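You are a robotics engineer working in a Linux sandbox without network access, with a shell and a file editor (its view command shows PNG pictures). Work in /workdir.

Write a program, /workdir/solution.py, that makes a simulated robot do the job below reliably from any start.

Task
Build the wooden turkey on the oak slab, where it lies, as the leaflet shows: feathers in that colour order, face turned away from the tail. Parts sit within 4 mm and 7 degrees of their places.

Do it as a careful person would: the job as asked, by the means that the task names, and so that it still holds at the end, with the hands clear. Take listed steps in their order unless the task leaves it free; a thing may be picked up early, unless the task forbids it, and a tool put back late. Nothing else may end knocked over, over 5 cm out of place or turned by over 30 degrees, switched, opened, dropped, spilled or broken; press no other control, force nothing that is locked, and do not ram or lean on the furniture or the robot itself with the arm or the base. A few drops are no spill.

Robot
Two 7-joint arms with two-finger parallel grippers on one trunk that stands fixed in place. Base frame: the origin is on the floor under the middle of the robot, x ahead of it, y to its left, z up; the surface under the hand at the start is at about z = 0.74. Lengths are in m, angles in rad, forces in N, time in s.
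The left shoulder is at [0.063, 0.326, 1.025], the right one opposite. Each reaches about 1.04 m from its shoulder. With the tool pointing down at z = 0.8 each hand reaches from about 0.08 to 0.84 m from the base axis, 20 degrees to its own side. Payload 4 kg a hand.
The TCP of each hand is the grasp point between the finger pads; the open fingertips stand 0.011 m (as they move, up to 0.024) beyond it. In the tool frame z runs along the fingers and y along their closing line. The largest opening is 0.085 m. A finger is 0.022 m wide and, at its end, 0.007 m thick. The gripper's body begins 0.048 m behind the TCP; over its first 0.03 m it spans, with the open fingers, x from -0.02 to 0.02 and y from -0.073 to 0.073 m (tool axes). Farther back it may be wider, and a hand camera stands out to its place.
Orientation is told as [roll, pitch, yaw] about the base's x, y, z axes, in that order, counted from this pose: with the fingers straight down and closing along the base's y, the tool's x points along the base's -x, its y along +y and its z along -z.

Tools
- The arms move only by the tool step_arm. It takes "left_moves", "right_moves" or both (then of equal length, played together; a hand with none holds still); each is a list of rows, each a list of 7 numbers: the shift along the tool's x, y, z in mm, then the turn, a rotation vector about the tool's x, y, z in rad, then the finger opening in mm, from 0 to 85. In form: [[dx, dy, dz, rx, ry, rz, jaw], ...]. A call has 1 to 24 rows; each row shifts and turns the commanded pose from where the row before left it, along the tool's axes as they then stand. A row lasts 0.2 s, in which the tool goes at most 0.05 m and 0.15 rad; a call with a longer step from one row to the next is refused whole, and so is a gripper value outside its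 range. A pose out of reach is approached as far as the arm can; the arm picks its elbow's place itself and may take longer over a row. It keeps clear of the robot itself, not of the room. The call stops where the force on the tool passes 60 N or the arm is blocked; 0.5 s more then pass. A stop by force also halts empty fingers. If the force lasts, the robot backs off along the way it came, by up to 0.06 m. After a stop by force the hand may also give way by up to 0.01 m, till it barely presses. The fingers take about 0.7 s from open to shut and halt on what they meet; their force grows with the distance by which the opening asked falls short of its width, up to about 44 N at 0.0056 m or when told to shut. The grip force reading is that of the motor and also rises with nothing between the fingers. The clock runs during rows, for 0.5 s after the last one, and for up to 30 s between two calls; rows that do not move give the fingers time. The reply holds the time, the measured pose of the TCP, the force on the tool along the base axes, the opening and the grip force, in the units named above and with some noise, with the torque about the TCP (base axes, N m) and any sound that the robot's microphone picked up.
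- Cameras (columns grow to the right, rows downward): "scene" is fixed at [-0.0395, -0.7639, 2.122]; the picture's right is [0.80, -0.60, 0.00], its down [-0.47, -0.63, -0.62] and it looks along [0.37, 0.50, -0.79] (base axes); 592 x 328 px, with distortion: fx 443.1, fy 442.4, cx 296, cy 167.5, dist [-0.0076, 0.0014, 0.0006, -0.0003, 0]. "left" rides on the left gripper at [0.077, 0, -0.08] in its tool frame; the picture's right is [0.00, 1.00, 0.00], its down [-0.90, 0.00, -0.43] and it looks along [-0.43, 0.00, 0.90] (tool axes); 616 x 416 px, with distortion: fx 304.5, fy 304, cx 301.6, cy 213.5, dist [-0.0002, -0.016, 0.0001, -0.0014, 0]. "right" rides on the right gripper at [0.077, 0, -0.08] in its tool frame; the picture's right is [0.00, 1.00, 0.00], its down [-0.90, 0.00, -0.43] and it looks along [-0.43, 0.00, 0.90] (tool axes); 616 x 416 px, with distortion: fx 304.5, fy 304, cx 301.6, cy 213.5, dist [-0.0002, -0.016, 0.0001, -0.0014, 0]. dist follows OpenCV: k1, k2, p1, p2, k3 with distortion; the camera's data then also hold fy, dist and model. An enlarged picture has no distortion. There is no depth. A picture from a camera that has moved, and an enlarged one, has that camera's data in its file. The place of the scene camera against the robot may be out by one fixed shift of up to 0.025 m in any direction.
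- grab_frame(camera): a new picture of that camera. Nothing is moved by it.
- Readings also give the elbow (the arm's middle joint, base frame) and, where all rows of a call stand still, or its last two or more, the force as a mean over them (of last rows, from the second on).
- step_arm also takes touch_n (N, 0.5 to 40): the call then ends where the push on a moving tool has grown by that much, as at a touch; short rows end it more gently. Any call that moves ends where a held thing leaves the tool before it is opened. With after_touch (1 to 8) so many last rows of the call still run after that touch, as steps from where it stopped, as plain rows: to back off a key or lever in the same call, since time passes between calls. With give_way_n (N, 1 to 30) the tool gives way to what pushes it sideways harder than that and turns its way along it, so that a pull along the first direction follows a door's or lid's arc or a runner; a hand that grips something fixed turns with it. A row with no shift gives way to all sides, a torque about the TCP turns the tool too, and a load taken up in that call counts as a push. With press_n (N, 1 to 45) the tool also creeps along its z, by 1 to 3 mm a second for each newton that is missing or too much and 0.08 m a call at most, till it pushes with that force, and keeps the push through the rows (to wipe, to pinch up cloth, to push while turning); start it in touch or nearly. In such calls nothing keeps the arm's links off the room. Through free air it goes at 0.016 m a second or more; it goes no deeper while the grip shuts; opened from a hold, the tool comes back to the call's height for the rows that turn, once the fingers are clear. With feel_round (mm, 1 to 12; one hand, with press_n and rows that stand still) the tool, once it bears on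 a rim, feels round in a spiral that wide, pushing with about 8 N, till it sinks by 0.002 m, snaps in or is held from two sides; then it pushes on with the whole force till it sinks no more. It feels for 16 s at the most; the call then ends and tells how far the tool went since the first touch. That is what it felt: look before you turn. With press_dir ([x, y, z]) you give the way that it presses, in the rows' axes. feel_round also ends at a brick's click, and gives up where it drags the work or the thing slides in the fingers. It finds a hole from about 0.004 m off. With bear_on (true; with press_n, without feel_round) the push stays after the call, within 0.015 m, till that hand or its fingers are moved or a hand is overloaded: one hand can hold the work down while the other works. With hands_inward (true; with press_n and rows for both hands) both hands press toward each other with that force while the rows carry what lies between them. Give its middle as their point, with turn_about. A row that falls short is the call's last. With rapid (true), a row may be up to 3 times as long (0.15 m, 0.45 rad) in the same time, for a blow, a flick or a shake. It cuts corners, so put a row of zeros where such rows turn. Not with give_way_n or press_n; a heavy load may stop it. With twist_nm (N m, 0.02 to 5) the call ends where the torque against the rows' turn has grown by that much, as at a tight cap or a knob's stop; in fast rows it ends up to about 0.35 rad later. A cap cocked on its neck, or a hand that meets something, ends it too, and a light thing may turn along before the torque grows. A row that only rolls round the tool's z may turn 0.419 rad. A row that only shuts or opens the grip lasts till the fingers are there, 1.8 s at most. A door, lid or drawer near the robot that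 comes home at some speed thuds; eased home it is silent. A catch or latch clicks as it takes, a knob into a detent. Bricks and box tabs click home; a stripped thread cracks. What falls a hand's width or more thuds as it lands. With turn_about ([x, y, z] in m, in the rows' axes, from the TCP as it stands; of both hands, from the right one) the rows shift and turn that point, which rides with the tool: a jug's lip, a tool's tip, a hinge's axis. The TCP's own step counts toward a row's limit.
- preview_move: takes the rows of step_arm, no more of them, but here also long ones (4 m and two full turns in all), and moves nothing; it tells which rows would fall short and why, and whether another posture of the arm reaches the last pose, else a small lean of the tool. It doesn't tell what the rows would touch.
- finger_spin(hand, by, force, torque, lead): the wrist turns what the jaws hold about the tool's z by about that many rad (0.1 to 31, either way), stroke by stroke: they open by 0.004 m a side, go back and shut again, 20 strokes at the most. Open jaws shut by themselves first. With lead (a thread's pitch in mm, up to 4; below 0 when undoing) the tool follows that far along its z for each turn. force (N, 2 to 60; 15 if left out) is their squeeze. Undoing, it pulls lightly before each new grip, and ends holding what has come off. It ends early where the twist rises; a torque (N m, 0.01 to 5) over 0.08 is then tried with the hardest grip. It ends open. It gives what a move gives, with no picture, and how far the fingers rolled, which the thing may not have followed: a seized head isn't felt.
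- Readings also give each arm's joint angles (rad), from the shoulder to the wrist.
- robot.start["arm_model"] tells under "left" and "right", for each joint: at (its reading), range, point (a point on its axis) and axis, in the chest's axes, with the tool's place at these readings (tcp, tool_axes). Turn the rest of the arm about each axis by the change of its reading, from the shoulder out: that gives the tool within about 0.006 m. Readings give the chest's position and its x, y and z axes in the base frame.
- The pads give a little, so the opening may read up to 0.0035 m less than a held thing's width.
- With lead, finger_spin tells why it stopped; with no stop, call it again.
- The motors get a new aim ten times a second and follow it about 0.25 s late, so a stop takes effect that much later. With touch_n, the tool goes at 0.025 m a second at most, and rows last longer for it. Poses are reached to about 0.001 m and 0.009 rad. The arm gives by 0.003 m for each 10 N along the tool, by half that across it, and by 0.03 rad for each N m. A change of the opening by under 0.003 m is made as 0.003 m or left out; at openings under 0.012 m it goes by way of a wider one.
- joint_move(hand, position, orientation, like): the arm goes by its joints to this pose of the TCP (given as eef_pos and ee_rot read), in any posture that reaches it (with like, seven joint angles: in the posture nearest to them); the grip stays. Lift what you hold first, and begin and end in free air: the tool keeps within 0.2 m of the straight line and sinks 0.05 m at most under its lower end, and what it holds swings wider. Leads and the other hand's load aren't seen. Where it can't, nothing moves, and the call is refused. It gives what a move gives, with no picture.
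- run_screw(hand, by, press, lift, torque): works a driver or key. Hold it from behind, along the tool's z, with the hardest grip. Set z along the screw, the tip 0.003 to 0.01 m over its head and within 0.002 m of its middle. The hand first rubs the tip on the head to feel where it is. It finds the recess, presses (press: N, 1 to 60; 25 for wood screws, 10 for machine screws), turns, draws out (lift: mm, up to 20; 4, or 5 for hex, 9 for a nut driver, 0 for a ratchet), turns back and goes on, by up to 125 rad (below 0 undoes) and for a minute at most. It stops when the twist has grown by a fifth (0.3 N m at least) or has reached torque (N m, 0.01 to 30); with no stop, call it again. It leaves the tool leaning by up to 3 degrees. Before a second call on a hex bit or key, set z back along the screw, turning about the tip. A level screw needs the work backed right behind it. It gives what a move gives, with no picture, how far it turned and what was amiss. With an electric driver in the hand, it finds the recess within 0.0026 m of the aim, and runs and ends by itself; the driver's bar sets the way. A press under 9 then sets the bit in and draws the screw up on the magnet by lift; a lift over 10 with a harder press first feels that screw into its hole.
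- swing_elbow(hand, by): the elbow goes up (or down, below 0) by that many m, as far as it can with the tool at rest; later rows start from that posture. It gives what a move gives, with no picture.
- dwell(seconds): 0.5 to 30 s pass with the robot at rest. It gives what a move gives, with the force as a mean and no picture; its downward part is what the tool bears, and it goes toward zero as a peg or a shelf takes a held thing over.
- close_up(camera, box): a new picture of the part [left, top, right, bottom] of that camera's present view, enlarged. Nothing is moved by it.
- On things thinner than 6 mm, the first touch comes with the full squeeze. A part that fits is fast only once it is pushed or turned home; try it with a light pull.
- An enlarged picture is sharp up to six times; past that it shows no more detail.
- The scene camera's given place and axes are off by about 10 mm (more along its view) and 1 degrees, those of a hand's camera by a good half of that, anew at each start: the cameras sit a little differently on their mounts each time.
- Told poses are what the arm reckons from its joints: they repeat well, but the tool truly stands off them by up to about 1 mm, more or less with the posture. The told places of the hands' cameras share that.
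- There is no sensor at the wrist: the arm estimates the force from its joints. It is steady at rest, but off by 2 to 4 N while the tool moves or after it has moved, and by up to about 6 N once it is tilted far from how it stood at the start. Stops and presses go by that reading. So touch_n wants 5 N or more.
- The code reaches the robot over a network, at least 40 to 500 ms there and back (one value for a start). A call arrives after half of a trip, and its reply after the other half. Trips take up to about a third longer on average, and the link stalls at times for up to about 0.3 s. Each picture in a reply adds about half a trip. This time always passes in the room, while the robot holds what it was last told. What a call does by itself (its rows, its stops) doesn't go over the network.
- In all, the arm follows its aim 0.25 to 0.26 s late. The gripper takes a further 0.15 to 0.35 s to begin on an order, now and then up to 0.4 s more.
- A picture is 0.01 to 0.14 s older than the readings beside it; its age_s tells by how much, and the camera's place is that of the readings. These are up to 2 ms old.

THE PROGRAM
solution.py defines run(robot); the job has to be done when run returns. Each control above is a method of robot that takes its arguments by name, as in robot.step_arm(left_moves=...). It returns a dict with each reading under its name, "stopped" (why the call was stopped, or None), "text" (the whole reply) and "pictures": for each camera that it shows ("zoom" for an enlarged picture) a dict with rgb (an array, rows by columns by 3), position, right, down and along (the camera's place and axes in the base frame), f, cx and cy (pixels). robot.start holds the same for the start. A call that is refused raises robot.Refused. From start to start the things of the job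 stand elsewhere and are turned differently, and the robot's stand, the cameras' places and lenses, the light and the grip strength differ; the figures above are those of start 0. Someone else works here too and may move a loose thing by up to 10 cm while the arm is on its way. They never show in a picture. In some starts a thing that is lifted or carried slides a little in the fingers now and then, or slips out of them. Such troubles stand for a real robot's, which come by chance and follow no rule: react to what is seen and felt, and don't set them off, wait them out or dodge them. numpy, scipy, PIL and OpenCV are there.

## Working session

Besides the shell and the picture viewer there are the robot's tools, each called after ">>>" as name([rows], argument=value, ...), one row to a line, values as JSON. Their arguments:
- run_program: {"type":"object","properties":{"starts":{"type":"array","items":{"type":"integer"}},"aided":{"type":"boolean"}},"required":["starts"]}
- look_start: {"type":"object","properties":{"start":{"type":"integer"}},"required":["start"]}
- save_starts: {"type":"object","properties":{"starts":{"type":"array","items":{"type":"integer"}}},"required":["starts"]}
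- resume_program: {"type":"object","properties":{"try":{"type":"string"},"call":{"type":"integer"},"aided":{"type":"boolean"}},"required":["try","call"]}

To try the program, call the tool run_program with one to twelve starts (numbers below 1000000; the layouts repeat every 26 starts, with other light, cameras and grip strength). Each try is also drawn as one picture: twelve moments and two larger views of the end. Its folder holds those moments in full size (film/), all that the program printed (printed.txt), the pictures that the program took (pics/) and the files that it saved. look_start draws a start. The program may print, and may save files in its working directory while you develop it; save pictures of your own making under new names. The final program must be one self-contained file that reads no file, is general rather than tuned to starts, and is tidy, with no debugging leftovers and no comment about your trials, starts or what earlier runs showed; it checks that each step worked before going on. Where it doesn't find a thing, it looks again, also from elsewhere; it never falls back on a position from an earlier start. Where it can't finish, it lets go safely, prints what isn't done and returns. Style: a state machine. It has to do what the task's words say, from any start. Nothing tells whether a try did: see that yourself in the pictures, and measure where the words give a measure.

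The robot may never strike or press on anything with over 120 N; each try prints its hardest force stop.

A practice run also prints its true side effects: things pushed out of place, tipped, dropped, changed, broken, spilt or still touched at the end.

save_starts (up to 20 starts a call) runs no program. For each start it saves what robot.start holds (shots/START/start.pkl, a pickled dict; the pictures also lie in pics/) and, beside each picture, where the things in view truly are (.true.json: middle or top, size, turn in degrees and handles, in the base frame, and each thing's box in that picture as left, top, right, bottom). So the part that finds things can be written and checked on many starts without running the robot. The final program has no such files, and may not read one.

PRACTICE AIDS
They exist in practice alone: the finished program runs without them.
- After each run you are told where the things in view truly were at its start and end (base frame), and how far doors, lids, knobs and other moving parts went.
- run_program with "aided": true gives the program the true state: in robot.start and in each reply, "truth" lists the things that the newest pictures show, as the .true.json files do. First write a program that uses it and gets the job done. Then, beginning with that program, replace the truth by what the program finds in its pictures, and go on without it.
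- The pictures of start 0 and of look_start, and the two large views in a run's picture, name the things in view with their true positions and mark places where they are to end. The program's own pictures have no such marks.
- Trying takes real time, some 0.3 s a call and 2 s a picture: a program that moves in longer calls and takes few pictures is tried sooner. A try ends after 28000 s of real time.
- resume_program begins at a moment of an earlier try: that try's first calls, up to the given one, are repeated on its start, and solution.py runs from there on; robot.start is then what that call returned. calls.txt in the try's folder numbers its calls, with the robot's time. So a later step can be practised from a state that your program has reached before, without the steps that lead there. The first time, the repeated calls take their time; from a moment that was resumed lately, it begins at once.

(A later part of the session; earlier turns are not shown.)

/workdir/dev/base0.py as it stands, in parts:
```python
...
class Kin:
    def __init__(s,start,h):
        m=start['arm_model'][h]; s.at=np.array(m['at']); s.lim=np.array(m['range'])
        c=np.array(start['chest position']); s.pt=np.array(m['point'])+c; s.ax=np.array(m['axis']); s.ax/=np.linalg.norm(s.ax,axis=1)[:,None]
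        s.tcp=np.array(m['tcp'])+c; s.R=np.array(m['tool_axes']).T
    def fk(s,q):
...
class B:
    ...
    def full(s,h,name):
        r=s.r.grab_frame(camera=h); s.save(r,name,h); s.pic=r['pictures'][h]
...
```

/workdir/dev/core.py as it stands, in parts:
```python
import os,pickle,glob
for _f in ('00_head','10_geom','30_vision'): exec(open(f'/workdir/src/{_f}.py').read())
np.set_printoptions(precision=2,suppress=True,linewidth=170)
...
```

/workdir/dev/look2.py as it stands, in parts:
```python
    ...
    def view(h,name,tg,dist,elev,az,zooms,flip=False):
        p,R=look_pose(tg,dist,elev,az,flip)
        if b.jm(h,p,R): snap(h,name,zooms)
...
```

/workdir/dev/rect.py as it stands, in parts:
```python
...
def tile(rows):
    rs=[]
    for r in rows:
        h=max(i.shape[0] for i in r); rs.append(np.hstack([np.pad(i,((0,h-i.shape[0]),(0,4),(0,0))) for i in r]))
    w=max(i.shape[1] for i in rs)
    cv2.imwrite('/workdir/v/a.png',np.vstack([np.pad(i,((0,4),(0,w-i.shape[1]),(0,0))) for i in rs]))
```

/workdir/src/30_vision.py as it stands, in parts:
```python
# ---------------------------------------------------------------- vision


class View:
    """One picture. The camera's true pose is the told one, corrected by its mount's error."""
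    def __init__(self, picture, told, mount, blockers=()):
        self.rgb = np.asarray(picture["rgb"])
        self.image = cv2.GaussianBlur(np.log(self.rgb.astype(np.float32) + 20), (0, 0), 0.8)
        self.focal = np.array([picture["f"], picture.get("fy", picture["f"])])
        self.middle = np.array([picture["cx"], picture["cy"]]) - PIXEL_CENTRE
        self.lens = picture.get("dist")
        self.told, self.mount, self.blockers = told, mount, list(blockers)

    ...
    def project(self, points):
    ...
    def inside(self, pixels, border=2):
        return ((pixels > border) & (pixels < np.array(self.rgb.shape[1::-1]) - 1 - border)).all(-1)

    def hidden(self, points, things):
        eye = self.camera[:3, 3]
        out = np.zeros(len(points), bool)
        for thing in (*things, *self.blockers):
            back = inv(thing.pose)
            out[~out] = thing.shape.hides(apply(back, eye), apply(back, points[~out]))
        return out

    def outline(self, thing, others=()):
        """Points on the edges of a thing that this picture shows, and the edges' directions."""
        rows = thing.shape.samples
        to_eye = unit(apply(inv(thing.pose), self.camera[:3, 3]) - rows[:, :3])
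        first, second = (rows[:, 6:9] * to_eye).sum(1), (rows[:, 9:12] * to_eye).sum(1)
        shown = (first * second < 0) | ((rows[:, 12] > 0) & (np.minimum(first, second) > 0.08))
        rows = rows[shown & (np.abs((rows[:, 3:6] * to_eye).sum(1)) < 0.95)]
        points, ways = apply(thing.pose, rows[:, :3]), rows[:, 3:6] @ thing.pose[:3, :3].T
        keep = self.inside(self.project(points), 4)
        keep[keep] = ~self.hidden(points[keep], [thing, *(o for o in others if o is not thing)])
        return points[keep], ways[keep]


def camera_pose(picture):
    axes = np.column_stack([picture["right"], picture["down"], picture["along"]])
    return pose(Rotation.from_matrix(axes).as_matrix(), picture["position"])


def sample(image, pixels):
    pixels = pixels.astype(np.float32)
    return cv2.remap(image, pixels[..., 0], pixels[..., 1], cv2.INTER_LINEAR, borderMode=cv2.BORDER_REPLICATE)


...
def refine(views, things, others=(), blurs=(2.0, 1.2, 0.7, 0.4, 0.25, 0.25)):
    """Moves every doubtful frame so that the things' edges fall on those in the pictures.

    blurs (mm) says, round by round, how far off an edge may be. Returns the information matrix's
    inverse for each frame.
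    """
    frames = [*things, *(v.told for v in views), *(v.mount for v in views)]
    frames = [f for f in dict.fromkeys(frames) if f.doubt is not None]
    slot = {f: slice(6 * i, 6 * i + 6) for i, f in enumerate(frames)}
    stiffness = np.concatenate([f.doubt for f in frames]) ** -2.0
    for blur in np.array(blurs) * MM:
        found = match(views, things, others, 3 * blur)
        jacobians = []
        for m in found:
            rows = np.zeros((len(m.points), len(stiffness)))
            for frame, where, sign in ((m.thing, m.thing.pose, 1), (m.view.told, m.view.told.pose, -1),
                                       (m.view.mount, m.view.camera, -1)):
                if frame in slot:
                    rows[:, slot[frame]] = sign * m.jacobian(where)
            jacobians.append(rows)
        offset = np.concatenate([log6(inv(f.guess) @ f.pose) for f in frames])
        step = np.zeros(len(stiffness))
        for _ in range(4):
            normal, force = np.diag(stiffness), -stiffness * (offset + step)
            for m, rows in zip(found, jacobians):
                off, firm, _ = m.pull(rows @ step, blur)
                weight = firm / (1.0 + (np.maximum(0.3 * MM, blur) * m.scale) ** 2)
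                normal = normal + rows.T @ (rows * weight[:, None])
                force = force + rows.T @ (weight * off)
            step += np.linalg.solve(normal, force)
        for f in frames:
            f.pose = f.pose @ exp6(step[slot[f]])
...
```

View /workdir/v/a.png

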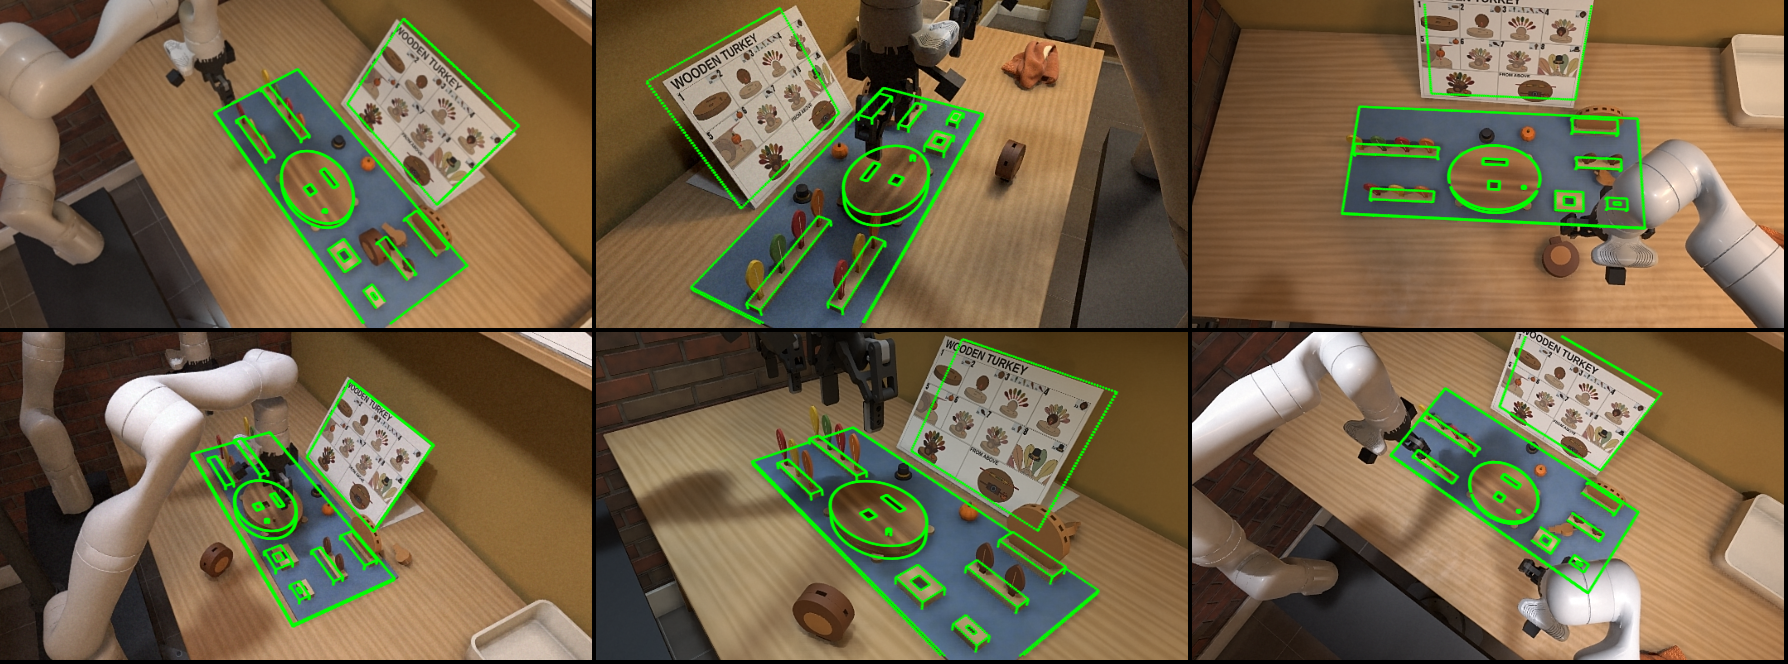

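```bash
cd /workdir && cp -r src src_old && sed -i "s#/workdir/src/#/workdir/src_old/#" dev/core.py && cat > src/00_head.py <<'E'
"""Builds the wooden turkey on its oak slab with two arms.

Every part has a model of convex solids whose edges are fitted to the pictures. A planner chooses
arm and grasp, and passes a part from hand to hand where one grasp cannot both lift and seat it.
At each joint the free hand's camera watches while the tenon is lined up with its hole.
"""
from dataclasses import dataclass
from enum import Enum, auto
from functools import cached_property, lru_cache
from itertools import product

import cv2
import numpy as np
from scipy.linalg import block_diag
from scipy.spatial import ConvexHull
from scipy.spatial.transform import Rotation

E
cat > src/10_geom.py <<'E'
# ---------------------------------------------------------------- geometry

MM = 1e-3
DEG = np.pi / 180
EX, EY, EZ = np.eye(3)


def pose(turn=np.eye(3), at=(0, 0, 0)):
    """One pose or a stack of them, as 4 x 4 matrices."""
    out = np.zeros(np.broadcast_shapes(np.shape(turn)[:-2], np.shape(at)[:-1]) + (4, 4))
    out[..., :3, :3], out[..., :3, 3], out[..., 3, 3] = turn, at, 1
    return out


def shift(x=0.0, y=0.0, z=0.0):
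    """A pure shift, given in mm."""
    return pose(at=(x * MM, y * MM, z * MM))


def spin(axis, degrees):
    return pose(Rotation.from_rotvec(np.multiply.outer(degrees, axis) * DEG).as_matrix())


def inv(t):
    turn = t[..., :3, :3].swapaxes(-1, -2)
    return pose(turn, -(turn @ t[..., :3, 3:])[..., 0])


def apply(t, points):
    origin = t[..., :3, 3]
    return points @ t[..., :3, :3].swapaxes(-1, -2) + (origin if t.ndim == 2 else origin[..., None, :])


def exp6(step):
    return pose(cv2.Rodrigues(np.array(step[3:], float))[0], step[:3])


def log6(t):
    return np.r_[t[:3, 3], Rotation.from_matrix(t[:3, :3]).as_rotvec()]


def gap(a, b):
    """Distance (m) and angle (rad) between two poses."""
    step = log6(inv(a) @ b)
    return np.linalg.norm(step[:3]), np.linalg.norm(step[3:])


def between(a, b, share):
    return a @ exp6(share * log6(inv(a) @ b))


def unit(v):
    return v / np.maximum(np.linalg.norm(v, axis=-1, keepdims=True), 1e-12)


def facing(way):
    """Poses at the origin whose z axes point along way."""
    z = unit(np.asarray(way, float))
    x = unit(np.cross(np.where(np.abs(z[..., 1:2]) < 0.9, EY, EX), z))
    return pose(np.stack([x, np.cross(z, x), z], -1))


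def spread(a, b, spacing):
    count = max(1, round(np.linalg.norm(b - a) / spacing))
    return a + np.outer((np.arange(count) + 0.5) / count, b - a)


def thin_out(rows, count):
    return rows[::max(1, len(rows) // count)]


class Solid:
    """The convex hull of some points given in mm."""

    def __init__(self, points):
        self.hull = ConvexHull(np.asarray(points, float) * MM)
        self.corners = self.hull.points[self.hull.vertices]
        self.low, self.high = self.corners.min(0), self.corners.max(0)
        bounds = np.c_[np.r_[-np.eye(3), np.eye(3)], np.r_[self.low, -self.high]]
        self.planes = np.unique(np.vstack([self.hull.equations, bounds]).round(6), axis=0)
        self.centre = (self.low + self.high) / 2
        self.radius = np.linalg.norm(self.corners - self.centre, axis=1).max()

    def edges(self):
        hull, normals = self.hull, self.hull.equations[:, :3]
        for i, (triangle, others) in enumerate(zip(hull.simplices, hull.neighbors)):
            for k, j in enumerate(others):
                if j > i and normals[i] @ normals[j] < 1 - 1e-6:
                    a, b = hull.points[np.delete(triangle, k)]
                    yield a, b, normals[i], normals[j]

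    def heights(self, points):
        """How far the points lie outside each face."""
        return points @ self.planes[:, :3].T + self.planes[:, 3]

    def crosses(self, starts, ends):
        """Which of the straight lines pass through the solid, more than grazing it."""
        first, last = self.heights(starts) + 0.15 * MM, self.heights(ends) + 0.15 * MM
        share = first / np.where(first == last, 1e-12, first - last)
        enter, leave = np.where(first > 0, share, 0).max(1), np.where(last > 0, share, 1).min(1)
        return (enter < leave) & ~((first > 0) & (last > 0)).any(1)

    def skin(self, spacing):
        """Points all over the surface."""
        points = [self.corners] + [spread(a, b, spacing) for a, b, first, second in self.edges()
                                   if first @ second < 0.75]
        for a, b, c in self.hull.points[self.hull.simplices]:
            n = int(max(np.linalg.norm(b - a), np.linalg.norm(c - a), np.linalg.norm(c - b)) / spacing) + 1
            i, j = np.nonzero(np.add.outer(np.arange(n + 1), np.arange(n + 1)) <= n)
            points.append(a + np.outer(i / n, b - a) + np.outer(j / n, c - a))
        points = np.vstack(points)
        return points[np.unique(np.round((points - self.centre) / spacing), axis=0, return_index=True)[1]]


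class Shape:
    """Convex solids and lines drawn on them (mouths of holes, painted marks)."""

    def __init__(self, solids, marks=(), spacing=1.5):
        self.solids, self.marks, self.spacing = solids, marks, spacing * MM
        self.corners = np.vstack([s.corners for s in solids])
        self.low, self.high = self.corners.min(0), self.corners.max(0)
        self.centre = (self.low + self.high) / 2
        self.radius = np.linalg.norm(self.corners - self.centre, axis=1).max()

    @cached_property
    def samples(self):
        """Rows of: point on an edge, its direction, the normals of its two faces, and if it is sharp."""
        rows = []

        def add(a, b, first, second, sharp, others=()):
            points = spread(a, b, self.spacing)
            for other in others:
                points = points[other.heights(points).max(1) > 0.05 * MM]
            rest = np.r_[unit(b - a), first, second, sharp]
            rows.append(np.hstack([points, np.tile(rest, (len(points), 1))]))

        for solid in self.solids:
            others = [s for s in self.solids if s is not solid]
            for a, b, first, second in solid.edges():
                add(a, b, first, second, first @ second < 0.75, others)
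        for line, normal in self.marks:
            line = np.asarray(line, float) * MM
            for a, b in zip(line[:-1], line[1:]):
                add(a, b, normal, normal, True)
        return np.vstack(rows)

    @cached_property
    def skin(self):
        return np.vstack([s.skin(np.clip(s.radius / 5, 5 * MM, 14 * MM)) for s in self.solids])

    def distance(self, points, limit):
        """A lower bound of each point's distance from the shape, cut off at limit."""
        out = np.full(len(points), limit)
        close = within(points, self, limit)
        for solid in self.solids if len(close) else ():
            near = close[within(points[close], solid, limit)]
            out[near] = np.minimum(out[near], solid.heights(points[near]).max(1))
        return out

    def hides(self, eyes, points):
        """Which of the points cannot be seen from their eyes; all in the shape's axes."""
        out = np.zeros(len(points), bool)
        ways = unit(points - eyes)
        close = np.nonzero(passes(eyes, ways, self))[0]
        for solid in self.solids if len(close) else ():
            near = close[~out[close] & passes(eyes[close], ways[close], solid)]
            if len(near):
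                out[near] = solid.crosses(eyes[near], points[near])
        return out


def within(points, body, margin):
    """The indices of the points that lie in a body's widened bounding box."""
    near = np.nonzero((points[:, 2] > body.low[2] - margin) & (points[:, 2] < body.high[2] + margin))[0]
    flat = points[near, :2]
    return near[((flat > body.low[:2] - margin) & (flat < body.high[:2] + margin)).all(1)]


def passes(starts, ways, body):
    """Which of the lines meet a body's bounding sphere."""
    to = body.centre - starts
    return (to * to).sum(1) - (to * ways).sum(1) ** 2 < body.radius ** 2


def box(x, y, z):
    """Each side is a range, or a size about zero."""
    return Solid(list(product(*(s if np.ndim(s) else (-s / 2, s / 2) for s in (x, y, z)))))


def prism(thickness, outline):
    """An outline of (y, z) points drawn out along x."""
    faces = thickness if np.ndim(thickness) else (-thickness / 2, thickness / 2)
    return Solid([(x, y, z) for x in faces for y, z in outline])


def plate(thickness, outline):
    """A prism whose outline is given for y >= 0 and mirrored."""
    return prism(thickness, [(side * y, z) for y, z in outline for side in (-1, 1)])


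def ring(a, b=None, count=24):
    angles = np.linspace(0, 2 * np.pi, count + 1)
    return np.c_[a * np.cos(angles), (b or a) * np.sin(angles)]


def turned(profile, at=(0, 0), count=24):
    """A profile of (radius, z) points turned about the z axis."""
    return Solid([(at[0] + x, at[1] + y, z) for r, z in profile for x, y in ring(r, count=count)])


def arc(radius, height, end, count):
    angles = np.linspace(0, end * DEG, count + 1)
    return list(zip(radius * np.sin(angles), height + radius * np.cos(angles)))


def mouth(frame, x, y):
    """The mark of a hole x by y mm that opens along the z axis of frame."""
    corners = np.array([(-x, -y, 0), (x, -y, 0), (x, y, 0), (-x, y, 0), (-x, -y, 0)]) / 2
    return apply(frame, corners * MM) / MM, frame[:3, 2]


def on_faces(thickness, line):
    """The marks of a line of (y, z) points painted on both faces of a plate."""
    return [([(side * thickness / 2, y, z) for y, z in line], side * EX) for side in (-1, 1)]


def doubt(mm, degrees, about=np.eye(4)):
    """The covariance of a pose, from standard deviations along and round the axes of about."""
    turn = about[:3, :3]
    carry = np.block([[turn, np.cross(about[:3, 3], turn.T).T], [np.zeros((3, 3)), turn]])
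    carry = carry * np.r_[np.broadcast_to(mm, 3) * MM, np.broadcast_to(degrees, 3) * DEG]
    return carry @ carry.T


class Frame:
    """A pose that is estimated from pictures; without a covariance it is taken as exact."""

    def __init__(self, where, covariance=None):
        self.put(where, covariance)

    def put(self, where, covariance=None):
        self.pose, self.guess, self.covariance = where, where, covariance


class Thing(Frame):
    def __init__(self, shape, where, covariance=None):
        super().__init__(where, covariance)
        self.shape = shape

    @property
    def centre(self):
        return apply(self.pose, self.shape.centre)


def distance(points, things, limit):
    """How far each point is from the nearest of the things, up to limit."""
    flat = points.reshape(-1, 3)
    out = np.full(len(flat), limit)
    low, high = flat.min(0) - limit, flat.max(0) + limit
    for thing in things:
        corners = apply(thing.pose, thing.shape.corners)
        if (corners.min(0) < high).all() and (corners.max(0) > low).all():
            out = np.minimum(out, thing.shape.distance(apply(inv(thing.pose), flat), limit))
    return out.reshape(points.shape[:-1])


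def hidden(eyes, points, things):
    """Which of the points the things hide from the eyes."""
    eyes, points = np.broadcast_arrays(eyes, points)
    out = np.zeros(points.shape[:-1], bool)
    for thing in things:
        back, left = inv(thing.pose), ~out
        out[left] = thing.shape.hides(apply(back, eyes[left]), apply(back, points[left]))
    return out


E
cat > src/20_kit.py <<'E'
# ---------------------------------------------------------------- the gripper and the kit
# Sizes are in mm. A part's origin is the tip of its tenon (or the mouth of its hole), with z
# along its length and x across its thickness. The board's origin lies under the slab's middle.


def fingertip(opening):
    """How far the fingertips stand beyond the TCP."""
    return np.sqrt(57.15 ** 2 - (opening / 2 - 4.9) ** 2) - 32


class Hand:
    """The gripper's shape at one opening, and points on it with the room that each should keep."""

    def __init__(self, opening):
        half, tip = opening / 2, fingertip(opening)
        out, back = np.interp(opening, (5, 36, 85), (64, 68, 71)), np.interp(opening, (5, 36, 85), (65, 73, 90))
        pad = [(half, tip), (half + 6.5, tip), (half + 6.5, tip - 37.5), (half, tip - 37.5)]
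        backing = [(half + 6, tip - 6), (half + 11, tip - 6), (half + 13, tip - 12), (half + 13, tip - 40),
                   (half + 6, tip - 40)]
        knuckle = [(half + 2, tip - 38), (half + 13, tip - 37), (half + 28, tip - 43), (half + 33, tip - 52),
                   (half + 2, tip - 52)]
        links = [(half + 2, tip - 44), (half + 26, tip - 46), (out - 2, 8 - back), (out, -back - 6), (30, -104),
                 (7, -84)]

        def pair(width, outline):
            return [prism(width, [(side * y, z) for y, z in outline]) for side in (-1, 1)]

        front = pair(22, pad) + pair(16, backing)
        middle = pair(32, knuckle) + pair(40, links) + [plate(40, [(22, -48), (43, -80), (38, -100)])]
        rear = [turned([(38, -90), (38, -170), (46, -180), (46, -355)], count=12), box((-56, -30), 34, (-122, -83)),
                box((62, 101), 28, (-117, -80)), box((35, 82), 92, (-174, -128)), box((35, 82), 20, (-135, -105))]
        self.shape = Shape(front + middle + rear)
        skins = [Shape(solids).skin for solids in (front, middle, rear)]
        self.front, self.rear = np.vstack(skins[:2]), skins[2]
        self.margins = np.repeat([0, 1.5 * MM], [len(skin) for skin in skins[:2]])


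@lru_cache(maxsize=None)
def hand_at(opening):
    return Hand(opening)


def hand(opening):
    return hand_at(int(round(opening)))


@dataclass
class Grasp:
    tool: np.ndarray
    width: float
    cost: float


def grasps_round(closing, point, width, depths, cost=0.0, lean=0):
    """Grasps from all round a closing line through point, the fingertips going depths beyond it."""
    above = pose(np.column_stack([np.cross(EZ, closing), closing, -EZ]))
    return [Grasp(shift(*point) @ spin(closing, angle) @ above @ spin(EX, lean) @ shift(z=depth - fingertip(width)),
                  width, cost + abs(angle) / 90 + 0.3 * i)
            for angle in range(-165, 181, 15) for i, depth in enumerate(depths)]


FLIP = spin(EZ, [0, 180])
ALL_ROUND = spin(EZ, np.arange(0, 360, 15))


@dataclass(eq=False)
class Kind:
    """What is known of one sort of part.

    travel is how deep it goes into its host, turns are the turns that leave it the same, and ups
    the directions, in its own axes, that may point up when it lies about.
    """
    shape: Shape
    travel: float
    turns: np.ndarray
    all_grasps: list
    ups: list

    @cached_property
    def grasps(self):
        """The grasps in which only the pads touch the part."""
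        part = [Thing(self.shape, np.eye(4))]
        return [g for g in self.all_grasps
                if distance(apply(g.tool, hand(g.width + 4).front), part, 5 * MM).min() > 1.2 * MM]


def leaning(*degrees):
    """Up directions of a part that leans by so much onto one of its faces."""
    return [spin(EY, angle)[:3, 2] for angle in degrees]


def rolled(*degrees):
    """Up directions of a part that has rolled by so much on its rim."""
    return [spin(EX, side * angle)[:3, 2] for angle in degrees for side in (-1, 1)]


def slot(centre, radius, degrees, length):
    """The frame of the mouth of a slot in the rim of a disc."""
    return shift(z=centre) @ spin(EX, -degrees) @ shift(z=np.sqrt(radius ** 2 - length ** 2 / 4))


def vein(start, end):
    return on_faces(6, [(-0.8, start), (-0.8, end), (0.8, end), (0.8, start)])


TAIL_MORTISE, BODY_MORTISE, SLAB_PEG = shift(40, 0, 32), shift(-22, 0, 32), shift(-28, -74, 46)
FEATHER_SLOTS = [slot(56.7, 60, 20 * i, 10.8) for i in range(-3, 4)]
WING_SLOTS = [slot(53, 43, side * 65, 10.8) for side in (-1, 1)]
HEAD_SLOT, HEAD_PEG = slot(53, 43, 0, 16.8), shift(z=86)

TAIL = Kind(
    Shape([plate(20, arc(60, 56.7, 90, 18) + [(45, 17)]), box(14, 60, (0, 17))],
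          [mouth(s, 6.8, 10.8) for s in FEATHER_SLOTS]),
    17, FLIP,
    [g for lean in (0, -4, 4, -8, 8) for g in grasps_round(EX, (0, 0, 56.7), 20, (-28,), abs(lean), lean)]
    + grasps_round(EY, (0, 0, 3), 60, (8,), 4),
    leaning(0, 30, 60, 78, 90, 102))
FEATHER = Kind(
    Shape([plate(6, [(5, 36), (10.3, 50), (13.9, 60), (16.1, 68), (17.5, 75), (18, 82), (17.5, 89), (15.4, 96),
                     (12.1, 102), (8.3, 107), (0, 112)]), box(6, 10, (0, 36))], vein(29, 100)),
    22, FLIP,
    grasps_round(EX, (0, 0, 82), 6, (16, 4)) + grasps_round(EX, (0, 0, 48), 6, (10,), 1.5)
    + grasps_round(EX, (0, 0, 95), 6, (8,), 1) + grasps_round(EY, (0, 0, 82), 36, (12, 1.5), 3)
    + grasps_round(EY, (0, 0, 16), 10, (1.5,), 4),
    leaning(60, 75, 90, 105, 120))
WING = Kind(
    Shape([plate(6, [(5, 22), (10.5, 27), (14.2, 32), (16.7, 38), (17.8, 44), (17.8, 50), (16.8, 56), (14.9, 62),
                     (12.3, 68), (8.8, 74), (4.2, 79), (0, 82)]), box(6, 10, (0, 22))], vein(29, 69)),
    22, FLIP,
    grasps_round(EX, (0, 0, 52), 6, (14, 3)) + grasps_round(EX, (0, 0, 66), 6, (6,), 1)
    + grasps_round(EX, (0, 0, 24), 6, (9,), 1.5) + grasps_round(EY, (0, 0, 47), 36, (12, 1.5), 3)
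    + grasps_round(EY, (0, 0, 9), 10, (1.5,), 4),
    leaning(60, 75, 90, 105, 120))
BODY = Kind(
    Shape([plate(36, arc(43, 53, 146.85, 24)), box(20, 26, (0, 17))],
          [mouth(HEAD_SLOT, 6.8, 16.8)] + [mouth(s, 6.8, 10.8) for s in WING_SLOTS]
          + on_faces(36, ring(23.7) + (0, 46.2))),
    17, FLIP,
    grasps_round(EX, (0, 0, 53), 36, (-4, -18)) + grasps_round(EY, (0, 0, 4), 26, (9,), 3),
    leaning(0, 30, 45, 60, 75, 90, 105, 120) + rolled(45, 60, 80, 100, 120, 140, 160, 180))
HEAD = Kind(
    Shape([plate(20, [(y, min(z, 73)) for y, z in arc(20.6, 55, 180, 16)]), plate(20, [(9, 21), (10.4, 39)]),
           box(6, 16, (0, 21)), turned([(3, 72), (3, 85), (2, 86)], count=16),
           Solid([(-10, -3, 50), (-10, 3, 50), (-10, 0, 56), (-19, 0, 52)])]),
    21, FLIP[:1],
    [Grasp(turn @ g.tool, g.width, g.cost) for turn in FLIP for g in
     grasps_round(EY, (0, 0, 55), 41, (11, 5)) + grasps_round(EY, (0, 0, 22), 20, (9, 3), 1)],
    leaning(*(side * angle for angle in (57, 68, 79, 90, 101) for side in (-1, 1))) + rolled(78))
HAT = Kind(
    Shape([turned([(21, 0), (21, 3.8)], count=32), turned([(14.3, 3.8), (12.4, 27.5)], count=32)]),
    12, ALL_ROUND, grasps_round(EY, (0, 0, 18), 28, (10, 6)), leaning(0, 110, 180))
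PUMPKIN = Kind(
    Shape([turned([(12.6, 0), (17.7, 5), (19.7, 15), (16.8, 25), (14.8, 28)]),
           turned([(3.4, 28), (3, 40)], count=12)]),
    14, ALL_ROUND, grasps_round(EY, (0, 0, 16), 40, (10, 5)), leaning(0, 70, 90, 110, 135))

# The blocks on the board: middle and size. Parts stand in them at the given places.
BLOCKS = [(-50, -310, 28, 50, 16), (-50, -190, 50, 70, 18), (55, -267.5, 28, 115, 16), (160, -260, 40, 120, 18),
          (-55, 230, 28, 160, 16), (65, 260, 28, 220, 16)]
TAIL_RACK = shift(160, -260, 1)
WING_RACK = [shift(55, -300), shift(55, -235)]
FEATHER_RACK = [shift(-55, y) for y in (170, 230, 290)] + [shift(65, y) for y in (170, 230, 290, 350)]
BOARD = Shape([box((-105, 195), 760, (-8, 0))]
              + [box((x - a / 2, x + a / 2), (y - b / 2, y + b / 2), (0, h)) for x, y, a, b, h in BLOCKS],
              [mouth(shift(-50, -310, 16), 6.8, 16.8), mouth(shift(-50, -190, 18), 20.8, 26.8)], 4)
STOPPERS = Shape([turned([(12, 0), (12, 16)], at, 8) for at in product((-63, 63), (-84, 84))])
SLAB = Shape([Solid([(x, y, z) for x, y in ring(85, 115, 48) for z in (0, 32)]),
              turned([(4, 32), (4, 45), (3, 46)], SLAB_PEG[:2, 3] / MM, 16)],
             [mouth(TAIL_MORTISE, 14.8, 60.8), mouth(BODY_MORTISE, 20.8, 26.8)], 2)
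LEAFLET = Shape([box((0, 2), 400, 300)], spacing=8)
LEAFLET_PLACE = shift(320, 0, 122) @ spin(EY, 30)
LEAFLET_STAND = Shape([Solid([(x, y, z) for y in (-205, 205) for x, z in ((-3, -150), (-3, 153), (140, -70))])])
ROOM = Shape([box((-1000, 600), 3000, (-300, -8)), box((430, 800), 3000, (-8, 1200)),
              box((230, 430), 3000, (500, 1200))])
CLUTTER = Shape([box((-400, 430), sides, (-8, 95)) for sides in ((-1500, -460), (460, 1500))])
TRUNK = Shape([box((-300, 80), 240, (700, 1900))])
TABLE_TOP, BOARD_THICKNESS = 0.74, 8 * MM

# Colours as (log red/green, log green/blue, log brightness), less those of the blue board.
COLOURS = {"red": (1.12, 0.34, -0.49), "orange": (0.79, 0.92, -0.3), "yellow": (0.43, 1.27, -0.05),
           "green": (-0.05, 0.82, -0.48), "tail": (0.56, 0.71, -0.12), "body": (0.54, 0.45, -0.22),
           "wing": (0.62, 0.58, -0.61), "head": (0.52, 0.66, 0.05), "hat": (0.23, 0.14, -1.13),
           "pumpkin": (0.8, 1.1, 0.06)}
FEATHER_COLOURS = ("red", "orange", "yellow", "green")
TABLE_COLOUR = (0.36, 0.46, 0.32)


E
cat > src/40_arm.py <<'E'
# ---------------------------------------------------------------- the arms

TOOL_DOWN = np.diag([-1.0, 1.0, -1.0])
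JOINT_SPARE = np.array([0.15, 0.15, 0.15, 0.14, 0.15, 0.12, 0.15])
LINK_RADIUS = 52 * MM
LINKS = [Shape([turned([(LINK_RADIUS / MM, -50), (LINK_RADIUS / MM, length + 50)], count=10)]) for length in (421, 314)]


class Chain:
    """An arm's kinematics, for many postures at once."""

    def __init__(self, start, side):
        model = start["arm_model"][side]
        chest = pose(np.array(start["chest axes"]).T, start["chest position"])
        self.zero, self.limits = np.array(model["at"]), np.array(model["range"])
        self.points = apply(chest, np.array(model["point"]))
        self.axes = unit(np.array(model["axis"])) @ chest[:3, :3].T
        self.tool = chest @ pose(np.array(model["tool_axes"]).T, model["tcp"])
        self.wrist = apply(inv(self.tool), self.points[5])
        self.shoulder = np.r_[self.points[0, :2], self.points[1, 2]]
        self.upper, self.fore = (np.linalg.norm(self.points[i + 2] - self.points[i]) for i in (1, 3))

    def forward(self, joints):
        """The tool's poses and the joints' points and axes."""
        carry, points, axes = np.eye(4), [], []
        for i, (point, axis) in enumerate(zip(self.points, self.axes)):
            turn = Rotation.from_rotvec(np.outer(joints[:, i] - self.zero[i], axis)).as_matrix()
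            carry = carry @ pose(turn, point - turn @ point)
            points.append(carry[:, :3, :3] @ point + carry[:, :3, 3])
            axes.append(carry[:, :3, :3] @ axis)
        return carry @ self.tool, np.stack(points, 1), np.stack(axes, 1)

    def solve(self, tools):
        """The two postures, elbow up and wrist bent either way, for each tool pose; and their strain.

        The strain grows near the joints' limits and is infinite where the pose cannot be had.
        """
        flat = tools.reshape(-1, 4, 4)
        wrists = flat[:, :3, :3] @ self.wrist + flat[:, :3, 3]
        aim, joints, miss = wrists - self.shoulder, np.zeros((len(flat), 7)), 0
        for _ in range(4):
            aim = aim + miss
            bend = ((aim ** 2).sum(1) - self.upper ** 2 - self.fore ** 2) / (2 * self.upper * self.fore)
            bend = np.arccos(np.clip(bend, -1, 1))
            joints[:, 0], joints[:, 3] = np.arctan2(aim[:, 1], aim[:, 0]) * np.sign(self.axes[0, 2]), bend
            joints[:, 1] = (np.arctan2(np.hypot(aim[:, 0], aim[:, 1]), aim[:, 2])
                            - np.arctan2(self.fore * np.sin(bend), self.upper + self.fore * np.cos(bend)))
            straight, points, axes = self.forward(joints)
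            miss = wrists - points[:, 5]
        basis = np.stack([np.cross(axes[:, 5], axes[:, 4]), axes[:, 5], axes[:, 4]], -1)
        turn = basis.swapaxes(1, 2) @ flat[:, :3, :3] @ straight[:, :3, :3].swapaxes(1, 2) @ basis
        joints[:, 4] = np.arctan2(turn[:, 1, 2], turn[:, 0, 2])
        joints[:, 5] = np.arccos(np.clip(turn[:, 2, 2], -1, 1))
        joints[:, 6] = np.arctan2(turn[:, 2, 1], -turn[:, 2, 0]) * np.sign((axes[:, 4] * axes[:, 6]).sum(1))
        joints = np.stack([joints, joints * (1, 1, 1, 1, 1, -1, 1) + (0, 0, 0, 0, np.pi, 0, np.pi)], 1)
        joints = (joints + np.pi) % (2 * np.pi) - np.pi
        spare = np.minimum(joints - self.limits[:, 0], self.limits[:, 1] - joints) - JOINT_SPARE
        strain = (3 * np.maximum(0.25 - spare, 0)).sum(-1) + 8 * np.maximum(0.4 - np.abs(joints[..., 5]), 0)
        strain[(spare.min(-1) < 0) | (np.linalg.norm(miss, axis=1) > 2 * MM)[:, None]] = np.inf
        return joints.reshape(tools.shape[:-2] + (2, 7)), strain.reshape(tools.shape[:-2] + (2,))

    def follow(self, paths, start):
        """For each path of tool poses: the postures along it that suit an arm now at start, and their cost."""
        joints, strain = self.solve(paths)
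        cost = strain.max(1) + travel_time(start, joints[:, 0])
        cost[np.abs(joints - joints[:, :1]).max((1, 3)) > 1.2] = np.inf
        return joints[np.arange(len(paths)), :, cost.argmin(1)], cost.min(1)


def travel_time(a, b):
    """Roughly the seconds between two postures; bending the wrist the other way is slow."""
    change = np.abs(a - b)
    return (change.max(-1) + 0.2 * change.sum(-1)) * np.where(a[..., 5] * b[..., 5] < 0, 2.5, 1.0)


def camera_pose(picture):
    axes = np.column_stack([picture["right"], picture["down"], picture["along"]])
    return pose(Rotation.from_matrix(axes).as_matrix(), picture["position"])


class Arm:
    """An arm's readings, the pose and opening that it was last told, and what it holds."""

    def __init__(self, start, side):
        self.side, self.chain = side, Chain(start, side)
        self.read(start)
        self.aim, self.jaw = self.pose, 85.0
        self.picture = start["pictures"][side]
        self.lens = inv(self.pose) @ camera_pose(self.picture)
        self.mount = Frame(np.eye(4), doubt(5, 0.6))
        self.load = self.hold = self.other = None

    def read(self, reply):
        turn = Rotation.from_euler("xyz", reply[f"{self.side}_ee_rot"]).as_matrix() @ TOOL_DOWN
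        self.pose = pose(turn, reply[f"{self.side}_eef_pos"])
        self.joints = np.array(reply[f"{self.side}_joint angles"])
        self.opening = reply[f"{self.side}_opening"] / MM
        self.force = np.array(reply[f"{self.side}_force"])

    @property
    def camera(self):
        return self.pose @ self.lens @ self.mount.pose

    def things(self, joints=None, tool=None, opening=None):
        """The hand and the two long links as they stand now, or as they would at the given posture."""
        if joints is None:
            joints, tool, opening = self.joints, self.pose, self.opening
        points = self.chain.forward(joints[None])[1][0, 1::2]
        return [Thing(hand(opening).shape, tool)] + [Thing(shape, pose(at=a) @ facing(b - a))
                                                     for shape, a, b in zip(LINKS, points, points[1:])]


E
cat > dev/lib.py <<'E'
import os,pickle,glob,json,time,sys
for _f in sorted(glob.glob('/workdir/src/*.py')): exec(compile(open(_f).read(),_f,'exec'))
np.set_printoptions(precision=2,suppress=True,linewidth=170)
sys.path.insert(0,'/workdir/dev')
from rect import tile
def load(f): return pickle.load(open(f,'rb'))
def tw(T): d=log6(T); return np.r_[d[:3]/MM,d[3:]/DEG]
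def draw(view,things,others=(),scale=1.0,col=(0,255,0)):
    im=cv2.resize(view.rgb[:,:,::-1],None,fx=scale,fy=scale,interpolation=cv2.INTER_CUBIC)
    for t in things:
        p,w=view.outline(t,[*things,*others])
        for u in (view.project(p)+0.5)*scale-0.5: cv2.circle(im,(int(u[0]*16),int(u[1]*16)),9,col,-1,cv2.LINE_AA,4)
    return im
def start_of(s): return load(f'/workdir/shots/{s}/start.pkl')
def truth_of(s):
    T={}
    for c in ['scene','left','right']:
        for t in json.load(open(f'/workdir/shots/{s}/pics/000_{c}.true.json'))['things']: T[(t['name'],tuple(t['centre']))]=t
    return list(T.values())
E
python3 - <<'E'
import re
s=open('/workdir/src/30_vision.py').read()
s=s.replace('''# ---------------------------------------------------------------- vision

''','''# ---------------------------------------------------------------- fitting models to pictures

EDGE_CONTRAST = 0.025

''')
s=s.replace('- PIXEL_CENTRE','- 0.5')
a=s.index('    def hidden(self'); b=s.index('    def outline(')
s=s[:a]+'''    def shows(self, points, things):
        """Which of the points lie in the picture and are hidden neither by the things nor by the robot."""
        out = self.inside(self.project(points), 4)
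        out[out] = ~hidden(self.camera[:3, 3], points[out], [*things, *self.blockers])
        return out

'''+s[b:]
s=s.replace('''        keep = self.inside(self.project(points), 4)
        keep[keep] = ~self.hidden(points[keep], [thing, *(o for o in others if o is not thing)])
''','''        keep = self.shows(points, dict.fromkeys([thing, *others]))
''')
a=s.index('def camera_pose'); b=s.index('def sample(')
s=s[:a]+s[b:]
s=s.replace('if f.doubt is not None','if f.covariance is not None')
s=s.replace('stiffness = np.concatenate([f.doubt for f in frames]) ** -2.0','stiffness = block_diag(*(np.linalg.inv(f.covariance) for f in frames))')
s=s.replace('normal, force = np.diag(stiffness), -stiffness * (offset + step)','normal, force = stiffness, -stiffness @ (offset + step)')
open('/workdir/src/30_vision.py','w').write(s+'\n\n')
E
cat > /tmp/t.py <<'E'
import sys; sys.path.insert(0,'/workdir/dev')
from lib import *
d=start_of(0)
for side in('left','right'):
    a=Arm(d,side); c=a.chain
    print(c.upper,c.fore,c.wrist,tw(a.lens))
    rng=np.random.default_rng(0)
    q=rng.uniform(-1,1,(1000,7))*[1,0.5,0,0.9,2.5,1.8,2.8]+[0,0.5,0,1.2,0,0,0]
    T=c.forward(q)[0]; t=time.time(); J,S=c.solve(T); print(time.time()-t)
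    e=np.abs(J-q[:,None]).max(-1).min(-1); print(np.percentile(e,[50,90,99]),np.isfinite(S).any(1).mean())
t=time.time()
for k in (TAIL,FEATHER,WING,BODY,HEAD,HAT,PUMPKIN): print(len(k.all_grasps),len(k.grasps),len(k.shape.samples),len(k.shape.skin),sorted({g.width for g in k.grasps}))
print(time.time()-t,len(hand(6).front),len(hand(6).rear))
m8=load('/workdir/dev/mount8.pkl'); ims=[]
for n,w in(('g85',85),('g36',36),('g5',5),('gside',5)):
    p=load(f'/workdir/runs/006_start8/{n}_0.pkl'); r=load(f'/workdir/runs/006_start8/{n}_r.pkl')
    T=pose(Rotation.from_euler('xyz',r['right_ee_rot']).as_matrix()@TOOL_DOWN,r['right_eef_pos']); w=r['right_opening']*1000
    v=View(p,Frame(camera_pose(p)),Frame(m8['left'])); ims.append(draw(v,[Thing(hand(w).shape,T)]))
tile([ims[:2],ims[2:]])
E
python3 /tmp/t.py
```

```text
0.4208263299747296 0.314439771657467 [-0.    0.   -0.31] [ 76.34   0.25 -79.25 -19.96 -20.02  88.37]
0.016765832901000977
[0.   0.01 0.05] 1.0
0.42080537068816026 0.31443589171721475 [-0.   -0.   -0.31] [ 77.3   -1.4  -79.5  -20.03 -19.98  88.32]
0.00813150405883789
[0.   0.01 0.06] 1.0
144 35 1265 262 [20, 60]
168 147 616 123 [6, 10, 36]
168 158 460 99 [6, 10, 36]
72 53 1902 372 [26, 36]
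192 156 841 409 [20, 41]
48 18 864 195 [28]
48 48 948 244 [40]
0.6073160171508789 1194 1194
```

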